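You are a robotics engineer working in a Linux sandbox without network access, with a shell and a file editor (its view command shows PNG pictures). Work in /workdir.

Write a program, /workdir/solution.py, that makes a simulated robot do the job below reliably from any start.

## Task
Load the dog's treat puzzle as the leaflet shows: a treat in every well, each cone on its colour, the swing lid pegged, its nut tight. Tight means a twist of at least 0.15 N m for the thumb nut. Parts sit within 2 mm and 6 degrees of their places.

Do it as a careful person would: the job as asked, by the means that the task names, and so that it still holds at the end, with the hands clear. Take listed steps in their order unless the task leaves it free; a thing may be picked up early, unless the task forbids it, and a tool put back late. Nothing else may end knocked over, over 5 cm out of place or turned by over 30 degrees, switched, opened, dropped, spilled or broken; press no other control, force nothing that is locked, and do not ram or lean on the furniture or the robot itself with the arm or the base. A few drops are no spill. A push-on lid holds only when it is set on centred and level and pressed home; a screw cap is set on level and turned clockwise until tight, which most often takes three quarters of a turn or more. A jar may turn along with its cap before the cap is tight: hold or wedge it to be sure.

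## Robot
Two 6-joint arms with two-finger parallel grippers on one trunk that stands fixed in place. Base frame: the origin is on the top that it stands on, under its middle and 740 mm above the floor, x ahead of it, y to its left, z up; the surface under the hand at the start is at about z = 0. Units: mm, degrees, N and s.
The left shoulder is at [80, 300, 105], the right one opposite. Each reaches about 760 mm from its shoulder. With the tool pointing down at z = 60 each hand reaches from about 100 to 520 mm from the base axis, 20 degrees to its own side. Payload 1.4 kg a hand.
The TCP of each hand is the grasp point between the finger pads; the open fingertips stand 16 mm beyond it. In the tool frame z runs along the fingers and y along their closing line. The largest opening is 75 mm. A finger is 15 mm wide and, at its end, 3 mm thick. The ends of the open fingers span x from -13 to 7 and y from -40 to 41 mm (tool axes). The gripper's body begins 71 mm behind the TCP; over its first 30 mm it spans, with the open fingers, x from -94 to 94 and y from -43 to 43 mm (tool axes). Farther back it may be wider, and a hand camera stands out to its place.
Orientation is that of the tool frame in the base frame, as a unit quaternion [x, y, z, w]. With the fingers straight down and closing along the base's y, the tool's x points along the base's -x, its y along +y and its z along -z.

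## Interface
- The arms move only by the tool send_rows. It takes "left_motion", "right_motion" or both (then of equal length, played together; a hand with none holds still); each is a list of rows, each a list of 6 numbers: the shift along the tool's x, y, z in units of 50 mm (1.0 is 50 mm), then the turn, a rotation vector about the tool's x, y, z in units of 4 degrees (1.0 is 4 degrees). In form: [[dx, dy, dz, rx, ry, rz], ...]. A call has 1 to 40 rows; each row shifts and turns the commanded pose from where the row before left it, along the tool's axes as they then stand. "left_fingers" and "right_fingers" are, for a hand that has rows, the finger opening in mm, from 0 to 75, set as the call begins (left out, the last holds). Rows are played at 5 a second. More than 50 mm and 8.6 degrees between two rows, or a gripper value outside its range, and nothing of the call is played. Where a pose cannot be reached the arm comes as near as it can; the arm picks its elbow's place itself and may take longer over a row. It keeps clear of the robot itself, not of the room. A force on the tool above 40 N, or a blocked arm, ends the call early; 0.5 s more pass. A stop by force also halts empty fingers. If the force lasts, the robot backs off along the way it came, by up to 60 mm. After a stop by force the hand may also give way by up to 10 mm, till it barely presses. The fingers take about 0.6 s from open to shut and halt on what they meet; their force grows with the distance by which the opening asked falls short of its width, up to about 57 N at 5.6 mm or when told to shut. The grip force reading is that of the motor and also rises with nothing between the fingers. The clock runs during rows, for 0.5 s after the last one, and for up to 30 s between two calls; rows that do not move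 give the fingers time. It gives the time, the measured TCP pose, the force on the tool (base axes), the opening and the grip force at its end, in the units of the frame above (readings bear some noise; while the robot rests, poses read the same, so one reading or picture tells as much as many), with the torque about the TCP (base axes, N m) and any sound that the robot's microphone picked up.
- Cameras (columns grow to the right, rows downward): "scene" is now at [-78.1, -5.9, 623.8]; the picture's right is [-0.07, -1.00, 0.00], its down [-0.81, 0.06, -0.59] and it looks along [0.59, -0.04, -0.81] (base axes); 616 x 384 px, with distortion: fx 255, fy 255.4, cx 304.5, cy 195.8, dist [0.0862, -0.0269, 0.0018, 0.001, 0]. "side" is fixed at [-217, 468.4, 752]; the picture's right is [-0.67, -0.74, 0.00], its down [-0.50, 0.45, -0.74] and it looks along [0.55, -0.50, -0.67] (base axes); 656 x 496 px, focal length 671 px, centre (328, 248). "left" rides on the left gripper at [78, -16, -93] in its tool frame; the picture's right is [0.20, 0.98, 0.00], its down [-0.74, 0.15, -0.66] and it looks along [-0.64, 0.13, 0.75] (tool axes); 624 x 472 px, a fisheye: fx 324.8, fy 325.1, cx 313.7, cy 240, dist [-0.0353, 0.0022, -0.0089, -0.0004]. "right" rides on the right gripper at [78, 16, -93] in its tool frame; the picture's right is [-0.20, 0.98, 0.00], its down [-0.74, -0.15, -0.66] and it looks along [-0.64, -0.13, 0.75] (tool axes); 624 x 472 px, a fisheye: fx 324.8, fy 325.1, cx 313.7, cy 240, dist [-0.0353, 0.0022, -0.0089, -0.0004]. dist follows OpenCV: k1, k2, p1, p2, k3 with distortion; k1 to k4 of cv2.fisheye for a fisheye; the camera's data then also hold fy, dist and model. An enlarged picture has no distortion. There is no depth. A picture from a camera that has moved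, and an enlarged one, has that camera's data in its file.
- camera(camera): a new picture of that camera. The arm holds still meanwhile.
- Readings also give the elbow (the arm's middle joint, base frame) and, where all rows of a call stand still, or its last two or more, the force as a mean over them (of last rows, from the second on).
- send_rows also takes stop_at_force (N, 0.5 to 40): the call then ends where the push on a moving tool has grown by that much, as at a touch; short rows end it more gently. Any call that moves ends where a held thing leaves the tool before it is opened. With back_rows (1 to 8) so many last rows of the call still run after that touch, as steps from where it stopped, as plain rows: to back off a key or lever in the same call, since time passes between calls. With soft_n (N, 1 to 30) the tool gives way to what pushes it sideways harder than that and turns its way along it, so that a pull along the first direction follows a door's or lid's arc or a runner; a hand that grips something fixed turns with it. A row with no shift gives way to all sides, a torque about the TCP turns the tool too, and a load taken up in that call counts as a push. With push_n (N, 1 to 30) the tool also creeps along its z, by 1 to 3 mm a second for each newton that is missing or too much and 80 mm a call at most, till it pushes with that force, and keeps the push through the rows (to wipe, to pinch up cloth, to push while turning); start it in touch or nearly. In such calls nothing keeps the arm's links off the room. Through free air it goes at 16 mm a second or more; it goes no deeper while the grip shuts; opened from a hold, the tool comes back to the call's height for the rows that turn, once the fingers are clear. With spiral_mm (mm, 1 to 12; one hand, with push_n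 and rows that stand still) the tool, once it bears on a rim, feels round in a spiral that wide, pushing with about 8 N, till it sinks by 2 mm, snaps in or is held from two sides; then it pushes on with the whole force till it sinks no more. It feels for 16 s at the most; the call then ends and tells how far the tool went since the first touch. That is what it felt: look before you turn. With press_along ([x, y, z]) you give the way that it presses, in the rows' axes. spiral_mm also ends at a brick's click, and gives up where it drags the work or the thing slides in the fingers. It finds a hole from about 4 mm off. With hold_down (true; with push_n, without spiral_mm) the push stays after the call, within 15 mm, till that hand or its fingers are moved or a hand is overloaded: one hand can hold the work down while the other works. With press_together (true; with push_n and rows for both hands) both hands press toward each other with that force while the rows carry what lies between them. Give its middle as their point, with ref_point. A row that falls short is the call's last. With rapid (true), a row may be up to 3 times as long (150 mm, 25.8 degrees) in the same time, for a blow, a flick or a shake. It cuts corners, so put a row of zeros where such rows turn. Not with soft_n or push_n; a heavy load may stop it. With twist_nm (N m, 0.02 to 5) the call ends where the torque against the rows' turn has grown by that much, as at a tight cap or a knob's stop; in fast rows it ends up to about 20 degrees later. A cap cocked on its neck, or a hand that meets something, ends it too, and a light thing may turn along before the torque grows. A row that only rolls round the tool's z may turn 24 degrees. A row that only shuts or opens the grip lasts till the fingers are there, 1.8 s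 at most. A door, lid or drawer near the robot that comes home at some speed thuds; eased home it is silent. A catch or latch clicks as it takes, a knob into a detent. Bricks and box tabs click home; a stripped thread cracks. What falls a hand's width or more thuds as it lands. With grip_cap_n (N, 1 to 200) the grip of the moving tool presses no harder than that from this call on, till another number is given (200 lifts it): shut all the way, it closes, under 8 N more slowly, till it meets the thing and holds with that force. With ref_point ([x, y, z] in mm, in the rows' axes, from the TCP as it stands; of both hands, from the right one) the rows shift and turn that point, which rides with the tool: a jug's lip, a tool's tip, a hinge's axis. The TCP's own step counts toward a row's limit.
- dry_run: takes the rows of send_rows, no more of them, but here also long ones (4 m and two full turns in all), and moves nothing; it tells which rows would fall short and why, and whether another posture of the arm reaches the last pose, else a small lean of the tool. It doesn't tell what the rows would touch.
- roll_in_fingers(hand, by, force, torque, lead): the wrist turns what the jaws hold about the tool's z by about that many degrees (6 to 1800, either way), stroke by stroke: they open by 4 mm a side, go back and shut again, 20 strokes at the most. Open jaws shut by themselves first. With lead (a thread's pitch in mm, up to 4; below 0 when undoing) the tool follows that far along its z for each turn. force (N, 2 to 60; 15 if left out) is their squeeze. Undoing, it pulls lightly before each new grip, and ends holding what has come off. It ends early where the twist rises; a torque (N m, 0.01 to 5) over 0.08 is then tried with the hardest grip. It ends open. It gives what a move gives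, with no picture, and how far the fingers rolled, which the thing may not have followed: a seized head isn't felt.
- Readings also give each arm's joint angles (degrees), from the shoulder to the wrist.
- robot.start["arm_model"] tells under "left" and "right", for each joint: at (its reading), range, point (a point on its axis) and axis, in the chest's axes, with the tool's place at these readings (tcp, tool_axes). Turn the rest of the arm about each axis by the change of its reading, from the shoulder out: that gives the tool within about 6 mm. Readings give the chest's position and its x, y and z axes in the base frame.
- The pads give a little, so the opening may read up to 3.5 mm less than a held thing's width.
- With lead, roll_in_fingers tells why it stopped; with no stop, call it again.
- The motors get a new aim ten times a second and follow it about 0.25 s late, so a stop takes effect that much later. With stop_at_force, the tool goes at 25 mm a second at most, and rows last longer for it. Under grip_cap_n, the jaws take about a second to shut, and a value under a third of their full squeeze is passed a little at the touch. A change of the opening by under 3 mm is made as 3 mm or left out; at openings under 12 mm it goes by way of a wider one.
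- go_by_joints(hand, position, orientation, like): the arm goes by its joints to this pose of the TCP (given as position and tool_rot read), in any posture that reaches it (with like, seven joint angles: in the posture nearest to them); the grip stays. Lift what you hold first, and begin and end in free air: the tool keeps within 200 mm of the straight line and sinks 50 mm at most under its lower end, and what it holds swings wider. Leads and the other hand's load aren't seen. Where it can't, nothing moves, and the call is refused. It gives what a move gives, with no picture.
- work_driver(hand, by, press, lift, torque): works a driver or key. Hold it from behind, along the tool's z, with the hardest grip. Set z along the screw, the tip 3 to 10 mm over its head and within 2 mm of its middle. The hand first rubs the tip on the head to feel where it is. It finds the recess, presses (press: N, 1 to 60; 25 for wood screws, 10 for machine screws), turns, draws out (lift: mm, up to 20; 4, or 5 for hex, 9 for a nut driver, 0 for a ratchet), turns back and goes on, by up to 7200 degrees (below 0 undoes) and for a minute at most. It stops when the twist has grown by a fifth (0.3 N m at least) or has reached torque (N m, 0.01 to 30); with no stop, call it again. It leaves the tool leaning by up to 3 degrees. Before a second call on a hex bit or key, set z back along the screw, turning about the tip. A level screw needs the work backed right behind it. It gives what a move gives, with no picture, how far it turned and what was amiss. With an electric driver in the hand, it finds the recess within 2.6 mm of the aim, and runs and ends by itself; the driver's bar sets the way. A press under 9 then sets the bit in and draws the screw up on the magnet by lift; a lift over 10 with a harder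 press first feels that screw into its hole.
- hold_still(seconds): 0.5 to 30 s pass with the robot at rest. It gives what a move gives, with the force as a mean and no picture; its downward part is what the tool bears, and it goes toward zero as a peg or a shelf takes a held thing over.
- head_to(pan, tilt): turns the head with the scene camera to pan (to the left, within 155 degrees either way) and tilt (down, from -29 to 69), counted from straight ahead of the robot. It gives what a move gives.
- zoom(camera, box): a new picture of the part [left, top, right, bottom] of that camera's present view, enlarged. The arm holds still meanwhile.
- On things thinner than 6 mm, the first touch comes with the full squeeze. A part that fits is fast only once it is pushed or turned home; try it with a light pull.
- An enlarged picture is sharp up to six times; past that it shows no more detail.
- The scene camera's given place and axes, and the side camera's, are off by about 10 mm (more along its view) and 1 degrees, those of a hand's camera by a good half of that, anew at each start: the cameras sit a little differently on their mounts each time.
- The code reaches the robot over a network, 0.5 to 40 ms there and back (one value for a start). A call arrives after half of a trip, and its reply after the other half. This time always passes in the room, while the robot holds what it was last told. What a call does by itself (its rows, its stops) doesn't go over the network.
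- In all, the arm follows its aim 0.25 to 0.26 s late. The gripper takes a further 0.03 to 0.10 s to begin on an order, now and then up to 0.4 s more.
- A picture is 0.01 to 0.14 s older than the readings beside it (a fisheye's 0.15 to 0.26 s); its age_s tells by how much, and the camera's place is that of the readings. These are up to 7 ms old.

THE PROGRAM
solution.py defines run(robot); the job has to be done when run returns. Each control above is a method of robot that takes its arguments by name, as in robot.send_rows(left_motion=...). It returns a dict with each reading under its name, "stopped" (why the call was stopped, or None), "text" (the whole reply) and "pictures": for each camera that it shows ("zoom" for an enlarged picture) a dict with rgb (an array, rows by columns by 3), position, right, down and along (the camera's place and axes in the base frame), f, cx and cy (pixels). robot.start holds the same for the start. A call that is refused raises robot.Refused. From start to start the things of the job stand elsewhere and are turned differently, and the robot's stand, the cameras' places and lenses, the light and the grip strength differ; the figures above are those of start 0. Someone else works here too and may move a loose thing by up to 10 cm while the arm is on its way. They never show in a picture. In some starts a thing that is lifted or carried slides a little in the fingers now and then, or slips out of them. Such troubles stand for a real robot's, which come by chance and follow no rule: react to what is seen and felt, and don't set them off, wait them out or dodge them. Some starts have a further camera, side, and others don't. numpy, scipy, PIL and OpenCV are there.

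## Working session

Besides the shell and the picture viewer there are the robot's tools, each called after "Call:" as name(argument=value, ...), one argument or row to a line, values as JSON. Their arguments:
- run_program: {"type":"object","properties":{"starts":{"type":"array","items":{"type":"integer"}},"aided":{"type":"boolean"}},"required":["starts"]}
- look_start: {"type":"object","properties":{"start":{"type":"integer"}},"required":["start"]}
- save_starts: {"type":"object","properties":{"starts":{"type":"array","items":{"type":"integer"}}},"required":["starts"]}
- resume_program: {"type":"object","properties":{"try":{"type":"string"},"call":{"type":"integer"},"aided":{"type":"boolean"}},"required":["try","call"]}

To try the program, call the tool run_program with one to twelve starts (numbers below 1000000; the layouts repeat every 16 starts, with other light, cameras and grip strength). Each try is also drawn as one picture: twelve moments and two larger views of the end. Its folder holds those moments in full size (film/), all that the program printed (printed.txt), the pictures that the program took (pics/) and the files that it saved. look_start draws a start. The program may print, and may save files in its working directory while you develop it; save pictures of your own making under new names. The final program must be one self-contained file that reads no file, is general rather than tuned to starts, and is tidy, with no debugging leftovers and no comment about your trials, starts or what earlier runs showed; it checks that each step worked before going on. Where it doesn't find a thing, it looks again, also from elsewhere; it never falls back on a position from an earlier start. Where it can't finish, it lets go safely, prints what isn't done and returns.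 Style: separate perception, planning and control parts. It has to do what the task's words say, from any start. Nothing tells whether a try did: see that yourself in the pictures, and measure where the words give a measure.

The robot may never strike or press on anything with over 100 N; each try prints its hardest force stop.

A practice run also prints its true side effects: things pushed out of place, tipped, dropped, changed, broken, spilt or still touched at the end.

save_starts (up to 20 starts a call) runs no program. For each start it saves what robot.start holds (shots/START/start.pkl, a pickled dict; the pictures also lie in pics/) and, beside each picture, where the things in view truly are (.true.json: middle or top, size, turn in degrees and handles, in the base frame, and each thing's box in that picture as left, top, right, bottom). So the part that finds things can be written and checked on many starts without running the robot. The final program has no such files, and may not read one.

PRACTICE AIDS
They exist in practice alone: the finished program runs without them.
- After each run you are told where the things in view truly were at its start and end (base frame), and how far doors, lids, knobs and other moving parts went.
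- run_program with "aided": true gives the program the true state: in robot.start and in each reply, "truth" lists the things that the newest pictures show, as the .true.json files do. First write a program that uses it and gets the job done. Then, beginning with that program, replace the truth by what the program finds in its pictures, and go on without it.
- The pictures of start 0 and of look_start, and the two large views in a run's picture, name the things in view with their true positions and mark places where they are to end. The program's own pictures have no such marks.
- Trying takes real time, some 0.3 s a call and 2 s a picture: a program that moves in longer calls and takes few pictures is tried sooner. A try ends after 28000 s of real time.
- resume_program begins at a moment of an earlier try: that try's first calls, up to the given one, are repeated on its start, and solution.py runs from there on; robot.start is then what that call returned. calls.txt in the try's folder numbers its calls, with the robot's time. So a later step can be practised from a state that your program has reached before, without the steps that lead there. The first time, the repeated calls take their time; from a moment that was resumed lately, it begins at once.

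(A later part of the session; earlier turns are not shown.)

View /workdir/tmp/m.png

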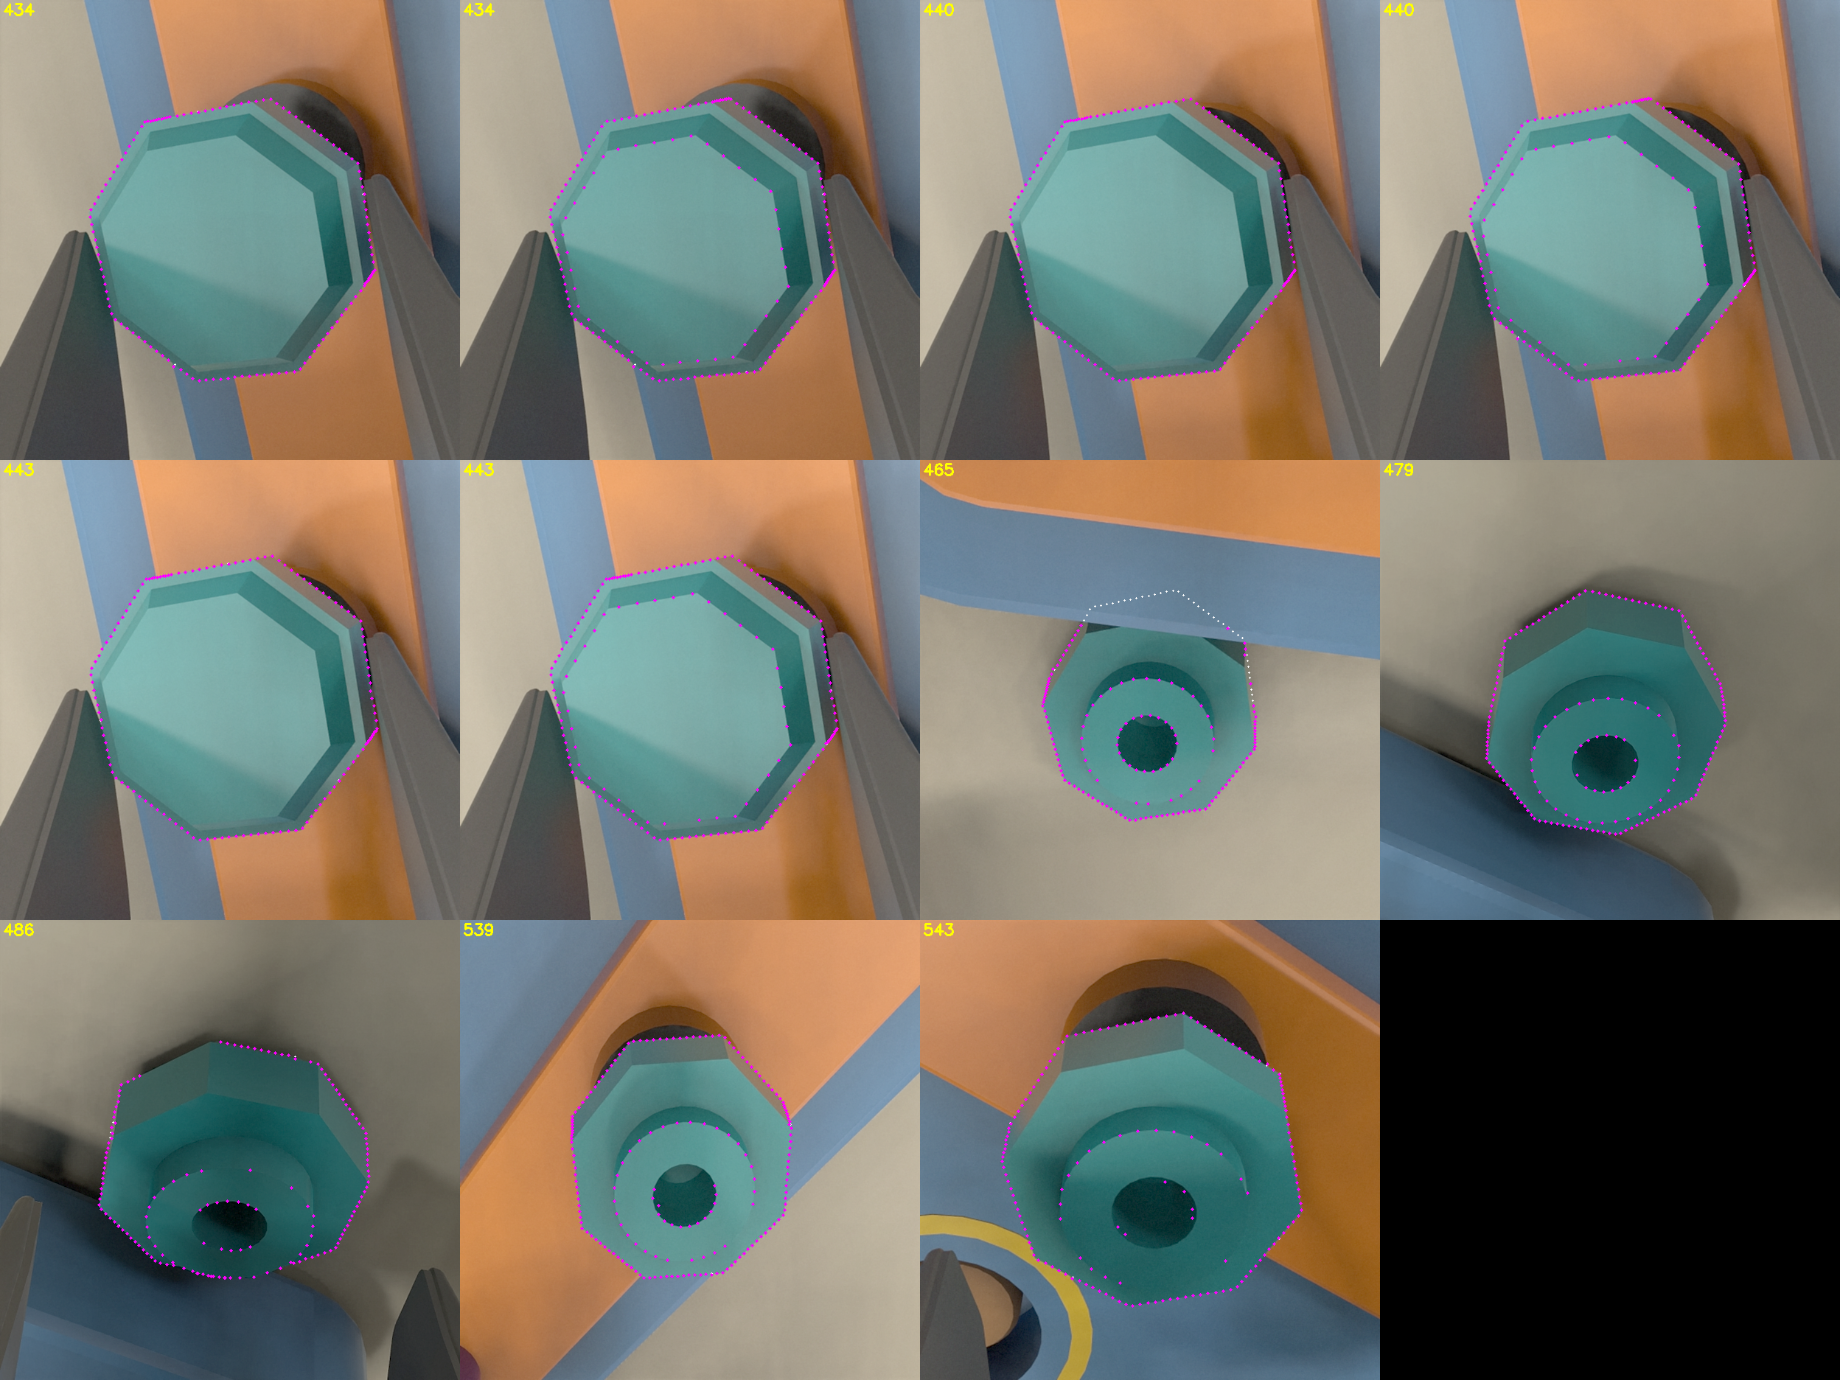

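```bash
cd /workdir; md5sum solution.py tmp/final_candidate2.py; wc -l prog/*.py; diff -r prog_v10 prog | head -200
```

```text
01af6eed9f9344711ff419d9da6b9fcf  solution.py
01af6eed9f9344711ff419d9da6b9fcf  tmp/final_candidate2.py
   128 prog/a_geometry.py
   155 prog/b_puzzle.py
   473 prog/c_perception.py
   512 prog/d_planning.py
   325 prog/e_control.py
   170 prog/f_lookout.py
   282 prog/g_job.py
  2045 total
diff -r prog_v10/b_puzzle.py prog/b_puzzle.py
35a36
>     creases: tuple = ()     # corners of the level loops at which its top or its foot meets a flank
71c72
< SPACER = Kind("spacer", "black", (lathed([(16, 0), (16, 10)]),), ((0, 0, 10, 5.6, "hole"), (0, 0, 10, -16, "flank")),
---
> SPACER = Kind("spacer", "black", (lathed([(16, 0), (16, 10)]),), creases=(lathed([(5.6, 10)]), lathed([(16, 10)])),
74a76
>            creases=(lathed([(16, 21)], 8, 0.5), lathed([(12, 0)]), lathed([(5, 0)])),
diff -r prog_v10/c_perception.py prog/c_perception.py
130,133c130
<     """The same for an edge from a hole, a flank or a printed ring to a top of the colour."""
<     if colour == "black":
<         steep = norm(slope(rows))
<         return steep, steep / (rows.mean(2) + 40) / 0.09, ramp(np.ptp(ahead(rows, 3), axis=2), 30, 18)
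---
>     """The same for an edge from a hole or a printed ring out to a top of the colour."""
143a141,146
> def crease_strength(rows):
>     """The same for an edge between two faces of a part, of which either may be the brighter."""
>     steep = norm(slope(rows))
>     return steep, steep / (rows.mean(2) + 40) / 0.09, np.ones_like(steep)
> 
> 
158a162,173
> def along_loop(corners, density):
>     """Points on a closed polygon, each with a neighbour along it and one toward the inside."""
>     loop = np.vstack([corners, corners[:1]])
>     run = np.r_[0, np.cumsum(norm(np.diff(loop, axis=0)))]
>     count = int(density * np.sqrt(run[-1]))
>     at = (np.arange(count) + 0.5) / count * run[-1]
>     edge = np.searchsorted(run, at) - 1
>     along = loop[edge + 1] - loop[edge]
>     points = loop[edge] + along * ((at - run[edge]) / np.diff(run)[edge])[:, None]
>     return np.stack([points, points + 0.1 * unit(along), points + 0.02 * (corners.mean(0) - points)])
> 
> 
160c175
<     """Points on the outline of convex solids, each with a neighbour along it and one toward the inside."""
---
>     """The same three sets of points for the outline of convex solids."""
172,179c187,188
<         loop = np.vstack([hull, hull[:1]])
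<         run = np.r_[0, np.cumsum(norm(np.diff(loop, axis=0)))]
<         count = int(11 * np.sqrt(run[-1]))
<         at = (np.arange(count) + 0.5) / count * run[-1]
<         edge = np.searchsorted(run, at) - 1
<         along = loop[edge + 1] - loop[edge]
<         points = loop[edge] + along * ((at - run[edge]) / np.diff(run)[edge])[:, None]
<         free = np.ones(count, bool)
---
>         points = along_loop(hull, 11)
>         free = np.ones(points.shape[1], bool)
181,182c190,191
<             free &= [cv2.pointPolygonTest(other, point.tolist(), True) < -2 for point in flat(points)]
<         out.append(np.stack([points, points + 0.1 * unit(along), points + 0.02 * (hull.mean(0) - points)])[:, free])
---
>             free &= [cv2.pointPolygonTest(other, point.tolist(), True) < -2 for point in flat(points[0])]
>         out.append(points[:, free])
187c196
<     """The same three sets of points for a circle; with a radius below 0 its outside counts as the inside."""
---
>     """The same for a circle; with a radius below 0 its outside counts as the inside."""
196c205,207
<               for *where, feature in kind.circles if apply(inv(pose), view.eye)[2] > where[2]]
---
>               for *where, feature in kind.circles]
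>     above = apply(inv(pose), view.eye)[2] > kind.height / 2
>     groups += [(along_loop(loop, 4), crease_strength) for loop in kind.creases if (loop[0, 2] > 0) == above]
diff -r prog_v10/g_job.py prog/g_job.py
208c208
<         """Empties the hands and looks at everything again. What is seen at one of the places may have fallen in."""
---
>         """Empties the hands and looks at everything again: a part may have fallen into its place, or off it."""
212c212,217
<             thing = self.table.thing_at(place)
---
>             thing, spot = self.table.thing_at(place), place.pose(self.table.board)
>             if thing is not None or place.filled:
>                 arm = self.body.nearest_arm(spot[:3, 3])
>                 arm.cross(plan_look(arm.model, spot[:3, 3]), opening=WIDEST)
>                 place.filled = any(self.lookout.inspect(arm, replace(place, seat=place.seat - screwed))
>                                    for screwed in np.arange(0, place.thread + 1, 3))
214,217c219
<                 arm = self.body.nearest_arm(thing.middle)
<                 arm.cross(plan_look(arm.model, thing.middle), opening=WIDEST)
<                 place.filled = self.lookout.inspect(arm, place)
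<                 thing.pose = place.pose(self.table.board)
---
>                 thing.pose = spot
```

```bash
cd /workdir; cat tmp/t80.py; echo ------; cat tmp/t72.py; echo ------; cat tmp/t73.py; echo -----; cat exp/e20.py; echo ----; cat build.sh
```

```text
exec(open('dev.py').read())
run='runs/062_start157'; OLD=replace(NUT,creases=()); ims=[]
def ov(v,k,pose,txt):
    px=v.pixels(apply(pose,np.vstack([outline(v,pose,k.solids)[0]]))); im=np.clip(255*(v.image/255)**.6,0,255).astype(np.uint8)
    found,n=match_edges(v,k,pose,3,None); dots(im,px,(255,255,255),1); dots(im,found[:,3:5],(255,0,255),2)
    cv2.putText(im,txt,(4,20),0,.7,(255,255,0),2); return cv2.resize(im,(460,460))
cargo=[apply(shift(*STUD,0),LID.solids[0])]
for c in (434,440,443):
    v=load(picfile(run,c)); w=load(picfile(run,c+1))
    b=locate_board(w,shift(346,-93,32)@about('z',-17),UNKNOWN,cargo=cargo); print('board',gap(b,shift(346,-93,32)@about('z',-17)))
    stud=b@shift(*STUD,33)
    mid=v.eye+v.rays(v.size/2)*125
    for k in (OLD,NUT):
        R=[fit(v,k,shift(mid-[0,0,10])@about('z',a),(20,20,20,12,12,15),8) for a in (0,15,30)]
        r=max(R,key=lambda f:f.merit); r=fit(v,k,r.pose,(20,20,20,12,12,15),2); p=inv(stud)@r.pose
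        print(c,len(k.creases),'%.2f %d'%(r.share,r.edges),'foot',p[:3,3],'tilt %.1f'%lean_of(p),p[:3,2]); ims.append(ov(v,k,r.pose,str(c)))
for c in (465,479,486,539,543):
    v=load(picfile(run,c)); best={}
    mid=v.on_level(v.size/2,10 if c<500 else 75)
    for k in (OLD,NUT):
        for lean in (0,180):
            R=[fit(v,k,shift(mid+[x,y,-10])@about('z',a)@NUT.resting(lean),(20,20,8,4,4,15),10) for a in (0,15,30) for x,y in ((0,0),(6,0),(-6,0),(0,6),(0,-6))]
            r=best[k is NUT,lean]=max(R,key=lambda f:f.merit); print(c,len(k.creases),lean,'%.2f %d m%.1f'%(r.share,r.edges,r.merit),end=' | ')
    print(); ims.append(ov(v,NUT,best[True,180].pose,str(c)))
sheet(ims,4)
------
exec(open('dev.py').read())
OLD=replace(SPACER,circles=()); rows=[]
runs=sorted(p[:-9] for p in glob.glob('runs/0[3-5]*/fits.pkl'))[int(sys.argv[1])::2]
for run in runs:
    try: F=[f for f in fits(run) if f['kind']=='spacer']
    except Exception as e: continue
    for c in sorted({f['call'] for f in F}):
        G=[f for f in F if f['call']==c]; f=G[0]
        try: v=fitview(run,f)
        except Exception: continue
        h=fithidden(v,f); mode={GRIPPED:'held',SEATED:'placed',SQUARE:'rest'}.get(tuple(f['spread']))
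        if mode is None or (h is not None and h.shape!=v.image.shape[:2]): continue
        out=[]
        for k in (OLD,SPACER):
            if mode=='held': p=locate_held(v,k,f['guess'],f['pivot'],h)
            elif mode=='placed': p=best_fit(v,k,[(f['guess'],SEATED,5)],h)
            else: p=locate_resting(v,k,[g['guess'] for g in G if tuple(g['spread'])==SQUARE],h)
            out.append((p,0 if p is None else fit(v,k,p,(.01,)*6,0.5,h).share))
        (a,sa),(b,sb)=out
        d=np.full(2,np.nan) if a is None or b is None else np.r_[norm((a-b)[:3,3]+5*(a-b)[:3,2]),np.degrees(np.arccos(min(1,abs(a[:3,2]@b[:3,2]))))]
        rows.append((run,c,mode,sa,sb,*d,a,b,f))
pickle.dump(rows,open('tmp/r72_%s.pkl'%sys.argv[1],'wb'))
------
exec(open('dev.py').read())
R=sum((pickle.load(open('tmp/r72_%d.pkl'%i,'rb')) for i in (0,1)),[])
for m in ('held','rest','placed'):
    A=np.array([r[3:7] for r in R if r[2]==m]); print(m,len(A),'none old/new',(A[:,0]==0).sum(),(A[:,1]==0).sum())
    print('  pct',*[np.nanpercentile(A[:,i],[0,5,25,50,75,95,100]) for i in range(4)],sep='\n   ')
bad=[r for r in R if r[4]<0.68 or not r[5]<1.5 or r[6]>3]
for r in bad: print(r[0][5:],r[1],r[2],np.array(r[3:7]))
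ims=[]
for r in bad[:12]:
    for p in r[7:9]: ims.append(overlay(r[0],r[9],300,pose=r[9]['guess'] if p is None else p))
sheet(ims,6)
-----

_MODEL = {'left': {'at': [0.35, 25.86, 0.0, 73.12, 82.07, 89.62, 0.4], 'range': [[-148.0, 173.0], [-88.0, 118.0], [0.0, 0.0], [2.0, 175.0], [-88.0, 88.0], [2.0, 178.0], [-118.0, 118.0]], 'point': [[60.0, 300.0, -40.9], [80.0, 299.9, 0.0], [80.0, 299.9, 0.0], [195.2, 299.1, 237.6], [446.5, 297.6, 258.6], [484.6, 297.4, 183.9], [444.5, 297.4, 149.3]], 'axis': [[0.0, 0.0, -1.0], [0.0062, 1.0, 0.0], [0.0, 0.0, 0.0], [0.0062, 1.0, 0.0], [0.0062, 1.0, 0.0], [0.9998, -0.0062, -0.0184], [0.0185, 0.0065, 0.9998]], 'slides': [False, False, False, False, False, False, False], 'tcp': [398.1, 296.5, 19.2], 'tool_axes': [[-0.9998, -0.0007, 0.0185], [-0.0009, 1.0, -0.0065], [-0.0185, -0.0065, -0.9998]]}, 'right': {'at': [0.4, 26.45, 0.0, 72.01, 83.53, 89.53, 0.17], 'range': [[-148.0, 173.0], [-88.0, 118.0], [0.0, 0.0], [2.0, 175.0], [-88.0, 88.0], [2.0, 178.0], [-118.0, 118.0]], 'point': [[60.0, -300.0, -40.9], [80.0, -299.8, 0.0], [80.0, -299.8, 0.0], [197.6, -299.0, 236.4], [448.7, -297.3, 259.7], [485.7, -297.0, 184.4], [445.0, -297.0, 150.5]], 'axis': [[0.0, 0.0, 1.0], [-0.007, 1.0, 0.0], [0.0, 0.0, 0.0], [-0.007, 1.0, 0.0], [-0.007, 1.0, 0.0], [-0.9994, -0.007, 0.0346], [-0.0347, 0.0079, -0.9994]], 'slides': [False, False, False, False, False, False, False], 'tcp': [396.4, -296.2, 21.1], 'tool_axes': [[-0.9994, -0.0041, 0.0347], [-0.0038, 1.0, 0.0081], [-0.0347, 0.0079, -0.9994]]}}
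def _run(robot):
    start = dict(robot.start, arm_model=_MODEL)
    start["pictures"] = {c: robot.camera(camera=c)["pictures"][c] for c in ("left", "right", "scene")}
    robot.start = start
    job = Job(robot)
    for step in job.steps[:3]:
        for p in step: p.filled = True
    for arm in job.body.arms.values(): arm.astray = True
    job.table.feet = [m.base for m in job.body.models.values()]
    job.prepare()
    job.recover(job.steps[3])
    job.do_step(job.steps[3]); job.leave(); job.report()
----
#!/bin/sh
# build.sh [final] | build.sh [experiment.py or -] [checkpoint]
cd /workdir; cat prog/[a-z]_*.py > solution.py
if [ "$1" != final ]; then
  cat devtail.py >> solution.py
  [ -f "$1" ] && cat "$1" >> solution.py
  [ -n "$2" ] && python3 -c "import sys,zlib,base64; print('_RESUME =', base64.b64encode(zlib.compress(open('$2','rb').read())))" >> solution.py
fi
(cd tmp; PYTHONPATH=..:$PYTHONPATH python3 -B -c "import solution") && wc -l solution.py
cat prog/[a-z]_*.py | python3 -c "
import ast,sys,collections
t=ast.parse(sys.stdin.read())
for s in [t]+[n for n in t.body if isinstance(n,ast.ClassDef)]:
    names=[n.name for n in s.body if isinstance(n,(ast.FunctionDef,ast.ClassDef))]+[x.id for n in s.body if isinstance(n,ast.Assign) for g in n.targets for x in ast.walk(g) if isinstance(x,ast.Name)]
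    d=[k for k,c in collections.Counter(names).items() if c>1]
    if d: print('DUPLICATE NAMES',d)
"
awk 'length>120{print FILENAME": long line "FNR}' prog/*.py
```

```bash
cd /workdir; cat prog/a_geometry.py prog/b_puzzle.py
```

```text
"""Loads the dog's treat puzzle: treats, swing lid, pegs, spacer, thumb nut and cones, in the leaflet's order."""
from contextlib import suppress
from dataclasses import dataclass, field, replace
from functools import partial
from itertools import pairwise, product

import cv2
import numpy as np
from scipy.ndimage import gaussian_filter1d
from scipy.spatial.transform import Rotation

# ======================================================================================================================
# Geometry. Poses are 4 x 4 matrices; lengths are in mm and angles in degrees.
# ======================================================================================================================

UP = np.array([0.0, 0.0, 1.0])


def turn(vector):
    """The pose, or stack of poses, that turns about the origin by a rotation vector."""
    vector = np.asarray(vector, float)
    out = np.tile(np.eye(4), vector.shape[:-1] + (1, 1))
    matrices = Rotation.from_rotvec(vector.reshape(-1, 3), degrees=True).as_matrix()
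    out[..., :3, :3] = matrices.reshape(vector.shape[:-1] + (3, 3))
    return out


def about(axis, angle):
    return turn(np.multiply.outer(angle, np.eye(3)["xyz".index(axis)]))


def shift(*vector):
    vector = np.asarray(vector[0] if len(vector) == 1 else vector, float)
    out = np.tile(np.eye(4), vector.shape[:-1] + (1, 1))
    out[..., :3, 3] = vector
    return out


def pose_of(axes, position):
    out = shift(position)
    out[:3, :3] = Rotation.from_matrix(np.asarray(axes, float).T).as_matrix()
    return out


def nudge(six):
    return shift(six[:3]) @ turn(six[3:6])


def moved(pose, six):
    """The pose shifted, and turned about its own origin, along the axes that it is given in."""
    out = turn(six[3:6]) @ pose
    out[:3, 3] = pose[:3, 3] + six[:3]
    return out


def rotation_of(pose):
    return Rotation.from_matrix(pose[..., :3, :3]).as_rotvec(degrees=True)


def gap(target, pose):
    """The six numbers with which moved() takes the pose to the target."""
    return np.r_[target[:3, 3] - pose[:3, 3], rotation_of(target[:3, :3] @ pose[:3, :3].T)]


def between(first, last, count):
    return np.array([moved(first, gap(last, first) * k / count) for k in range(1, count + 1)])


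def inv(pose):
    return np.linalg.inv(pose)


def apply(pose, points):
    return np.asarray(points, float) @ np.swapaxes(pose[..., :3, :3], -1, -2) + (
        pose[:3, 3] if pose.ndim == 2 else pose[..., None, :3, 3])


def yaw_of(pose):
    return np.degrees(np.arctan2(pose[1, 0], pose[0, 0]))


def lean_of(pose):
    return np.degrees(np.arccos(np.clip(pose[2, 2], -1, 1)))


def norm(vectors):
    return np.linalg.norm(vectors, axis=-1)


def unit(vectors):
    return vectors / (norm(vectors)[..., None] + 1e-12)


def apart(point, other):
    """The distance between two points as seen from above."""
    return norm((point - other)[:2])


def distance_to(points, start, end):
    """From a line segment."""
    along = np.clip(np.sum((points - start) * (end - start), -1) / norm(end - start) ** 2, 0, 1)
    return norm(points - start - along[..., None] * (end - start))


def in_rectangle(points, pose, size):
    return np.all(abs(apply(inv(pose), points)[..., :2]) < np.divide(size, 2), -1)


def wrap(angle, period=360):
    return (angle + period / 2) % period - period / 2


def ramp(x, zero, one):
    return np.clip((x - zero) / (one - zero), 0, 1)


def solve(residuals, spread, scale=None, start=0.0, rounds=5):
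    """Least squares, each unknown expected within its spread of zero; residuals far beyond scale are ignored."""
    prior = np.diag(1 / np.asarray(spread, float) ** 2)
    x = np.zeros(len(prior)) + start
    for _ in range(rounds):
        r = residuals(x)
        jacobian = np.stack([(residuals(x + step) - r) / 1e-3 for step in 1e-3 * np.eye(len(x))], 1)
        weight = np.ones(len(r)) if scale is None else 1 / (scale * (1 + (r / scale) ** 2)) ** 2
        x -= np.linalg.solve(jacobian.T @ (jacobian * weight[:, None]) + prior, jacobian.T @ (weight * r) + prior @ x)
    return x, residuals(x)


# ======================================================================================================================
# The puzzle. A part's origin is the middle of its foot; the board's is the middle of its top.
# ======================================================================================================================

BOARD_SIZE, BOARD_TOP = (244.0, 156.0), 32.0
RINGS = {"red": (-75.0, -40.0), "yellow": (0.0, -40.0), "green": (75.0, -40.0)}
WELLS = (*RINGS.values(), (-48.0, 36.0), (48.0, 36.0))
WELL_RADIUS, WELL_DEPTH = 17.3, 22.5
STUD, STUD_HEIGHT = (0.0, 36.0), 33.0
THREAD_START, THREAD_PITCH = 30.0, 1.5
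LID_SIZE = (220.0, 45.0)
PEG_HOLES = ((-90.0, 36.0), (90.0, 36.0))
PEG_SHANK, CONE_SPIGOT = 24.0, 7.5
TRAY_SIZE, TRAY_FLOOR, TRAY_RIM = (260.0, 240.0), 4.0, 12.0
LEAFLET_WIDTH = 400.0


def lathed(profile, sides=48, phase=0.0):
    angles = (np.arange(sides) + phase) * 2 * np.pi / sides
    return np.vstack([np.c_[r * np.cos(angles), r * np.sin(angles), np.full(sides, z)] for r, z in profile])


def slab(length, width, corner, profile):
    """A rounded rectangle; the profile gives the inset at each height."""
    points = lathed([(corner - inset, z) for inset, z in profile], phase=0.5)
    points += np.sign(points) * [length / 2 - corner, width / 2 - corner, 0]
    return np.vstack([points, *(points[::3] * [share, 1, 1] for share in (0.2, 0.6))])


@dataclass(frozen=True, eq=False)
class Kind:
    name: str
    colour: str
    solids: tuple           # corners of its convex pieces, the body first
    circles: tuple = ()     # (x, y, z, radius, what lies inside) on its flat top; below 0: what lies outside
    creases: tuple = ()     # corners of the level loops at which its top or its foot meets a flank
    height: float = 0.0
    width: float = 0.0      # between the fingers
    waist: float = 0.0      # height of the middle of the band that the fingers hold
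    grip: float = 0.0       # height of the fingertips when they come from above
    squeeze: float = 25.0   # N
    period: float = 0.0     # turn after which it offers the fingers the same faces; 0 if it is round
    rests: tuple = (0,)     # leans at which it can come to rest

    @property
    def points(self):
        return np.vstack(self.solids)

    @property
    def body(self):
        """The kind without the shank or spigot that is out of sight when it stands in a hole."""
        return self if self.period else replace(self, solids=self.solids[:1])

    def resting(self, lean):
        """Its pose at a lean, with its middle over the origin of the floor."""
        pose = about("y", lean) @ shift(0, 0, -self.height / 2)
        return shift(0, 0, -apply(pose, self.points)[:, 2].min()) @ pose


BOARD = Kind("board", "blue", (slab(*BOARD_SIZE, 24.5, [(2, -30), (0.2, -28.2), (0.2, -1.8), (2, 0)]),), (
    *((x, y, 0, radius, colour) for colour, (x, y) in RINGS.items() for radius in (27.46, -23.25)),
    *((x, y, 0, WELL_RADIUS, "hole") for x, y in WELLS),
    *((x, y, 0, 6.4, "hole") for x, y in PEG_HOLES)))
TREAT = Kind("treat", "brown", (lathed([(11.2, 0), (12.47, 2), (12.47, 13), (11.2, 15)]),),
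             height=15, width=25, waist=7.5, grip=4.5, squeeze=5, rests=(0, 90))
LID = Kind("swing lid", "orange", (slab(*LID_SIZE, 11.5, [(0.5, 0), (0, 0.5), (0, 10.5), (0.5, 11)]),),
           ((-90, 0, 11, 7.0, "hole"), (0, 0, 11, 5.6, "hole"), (90, 0, 11, 7.0, "hole")),
           height=11, width=45, waist=5.5, grip=2.5, squeeze=35, period=180)
PEG = Kind("peg", "purple",
           (lathed([(11, PEG_SHANK), (11, 37.7), (8, 42)]), lathed([(4.5, 0), (5.9, 2), (5.9, PEG_SHANK)])),
           height=42, width=22, waist=31, grip=26, rests=(0, 90))
SPACER = Kind("spacer", "black", (lathed([(16, 0), (16, 10)]),), creases=(lathed([(5.6, 10)]), lathed([(16, 10)])),
              height=10, width=32, waist=5, grip=2.5, rests=(0, 90))
NUT = Kind("thumb nut", "teal",
           (lathed([(20, 6), (20, 16)], 8, 0.5), lathed([(18.4, 16), (16, 21)], 8, 0.5), lathed([(12, 0), (12, 6)])),
           creases=(lathed([(16, 21)], 8, 0.5), lathed([(12, 0)]), lathed([(5, 0)])),
           height=21, width=39.5, waist=11, grip=4, squeeze=45, period=45, rests=(0, 90, 180))
CONES = {colour: Kind(colour + " cone", colour,
                      (lathed([(22, CONE_SPIGOT), (21.6, 23), (19.5, 37.7), (12, 39.2), (4, 40)]),
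                       lathed([(15, 0), (16.5, 1.5), (16.5, CONE_SPIGOT)])),
                      height=40, width=43, waist=19, grip=12, rests=(0, 90, 180)) for colour in RINGS}
PARTS = (TREAT, LID, PEG, SPACER, NUT, *CONES.values())
FLOORS = (BOARD_TOP + LID.height, BOARD_TOP, TRAY_FLOOR, 0.0)   # on which a part may lie, the highest first


def levelled(board):
    return shift(*board[:2, 3], BOARD_TOP) @ about("z", yaw_of(board))


def aligned(kind, pose, like):
    """The same pose of a part, turned within its symmetry to be nearest to another."""
    turned = inv(pose) @ like
    angle = np.degrees(np.arctan2(turned[1, 0] - turned[0, 1], turned[0, 0] + turned[1, 1]))
    return pose @ about("z", angle - wrap(angle, kind.period) if kind.period else angle)


@dataclass(eq=False)
class Thing:
    kind: Kind
    pose: np.ndarray
    doubt: float = 0.0      # counts against taking it

    @property
    def middle(self):
        return apply(self.pose, UP * self.kind.height / 2)

    @property
    def points(self):
        return apply(self.pose, self.kind.points)

    def kin(self, others, within):
        """Those of the others that are of its kind and near it."""
        return [other for other in others if other.kind is self.kind and apart(other.middle, self.middle) < within]


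@dataclass(eq=False)
class Place:
    """Where a part belongs, in the frame of the board."""
    kind: Kind
    xy: tuple
    seat: float         # height of the part's foot when it is home
    entry: float        # and where it may first touch on its way there
    leeway: float       # by which it may be off the middle as it goes in
    thread: float = 0.0     # by which it has then to be screwed down
    filled: bool = False

    @property
    def done(self):
        return self.filled and not self.thread

    @property
    def release(self):
        """The height at which the fingers let go. They don't fit into a well, so a treat falls the last bit."""
        return 0.0 if self.kind is TREAT else self.seat

    def pose(self, board, z=None):
        return board @ shift(*self.xy, self.seat if z is None else z)

    def holds(self, pose, board):
        """Whether a part seen at this pose is home."""
        miss = gap(pose, self.pose(board))
        return norm(miss[:2]) < 3 and (self.kind is not LID or abs(miss[5]) < 5)


def leaflet_steps():
    """The places to be filled, step by step as the leaflet shows them."""
    lid, spacer = LID.height, LID.height + SPACER.height
    return [[Place(TREAT, xy, -WELL_DEPTH, -TREAT.grip, 0.7) for xy in WELLS],
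            [Place(LID, STUD, 0, STUD_HEIGHT, 0.6)],
            [Place(PEG, xy, lid - PEG_SHANK, lid, 0.9) for xy in PEG_HOLES],
            [Place(SPACER, STUD, lid, STUD_HEIGHT, 0.6)],
            [Place(NUT, STUD, THREAD_START, STUD_HEIGHT, 0.6, thread=THREAD_START - spacer)],
            [Place(CONES[colour], xy, -CONE_SPIGOT, 0, 0.9) for colour, xy in RINGS.items()]]
```

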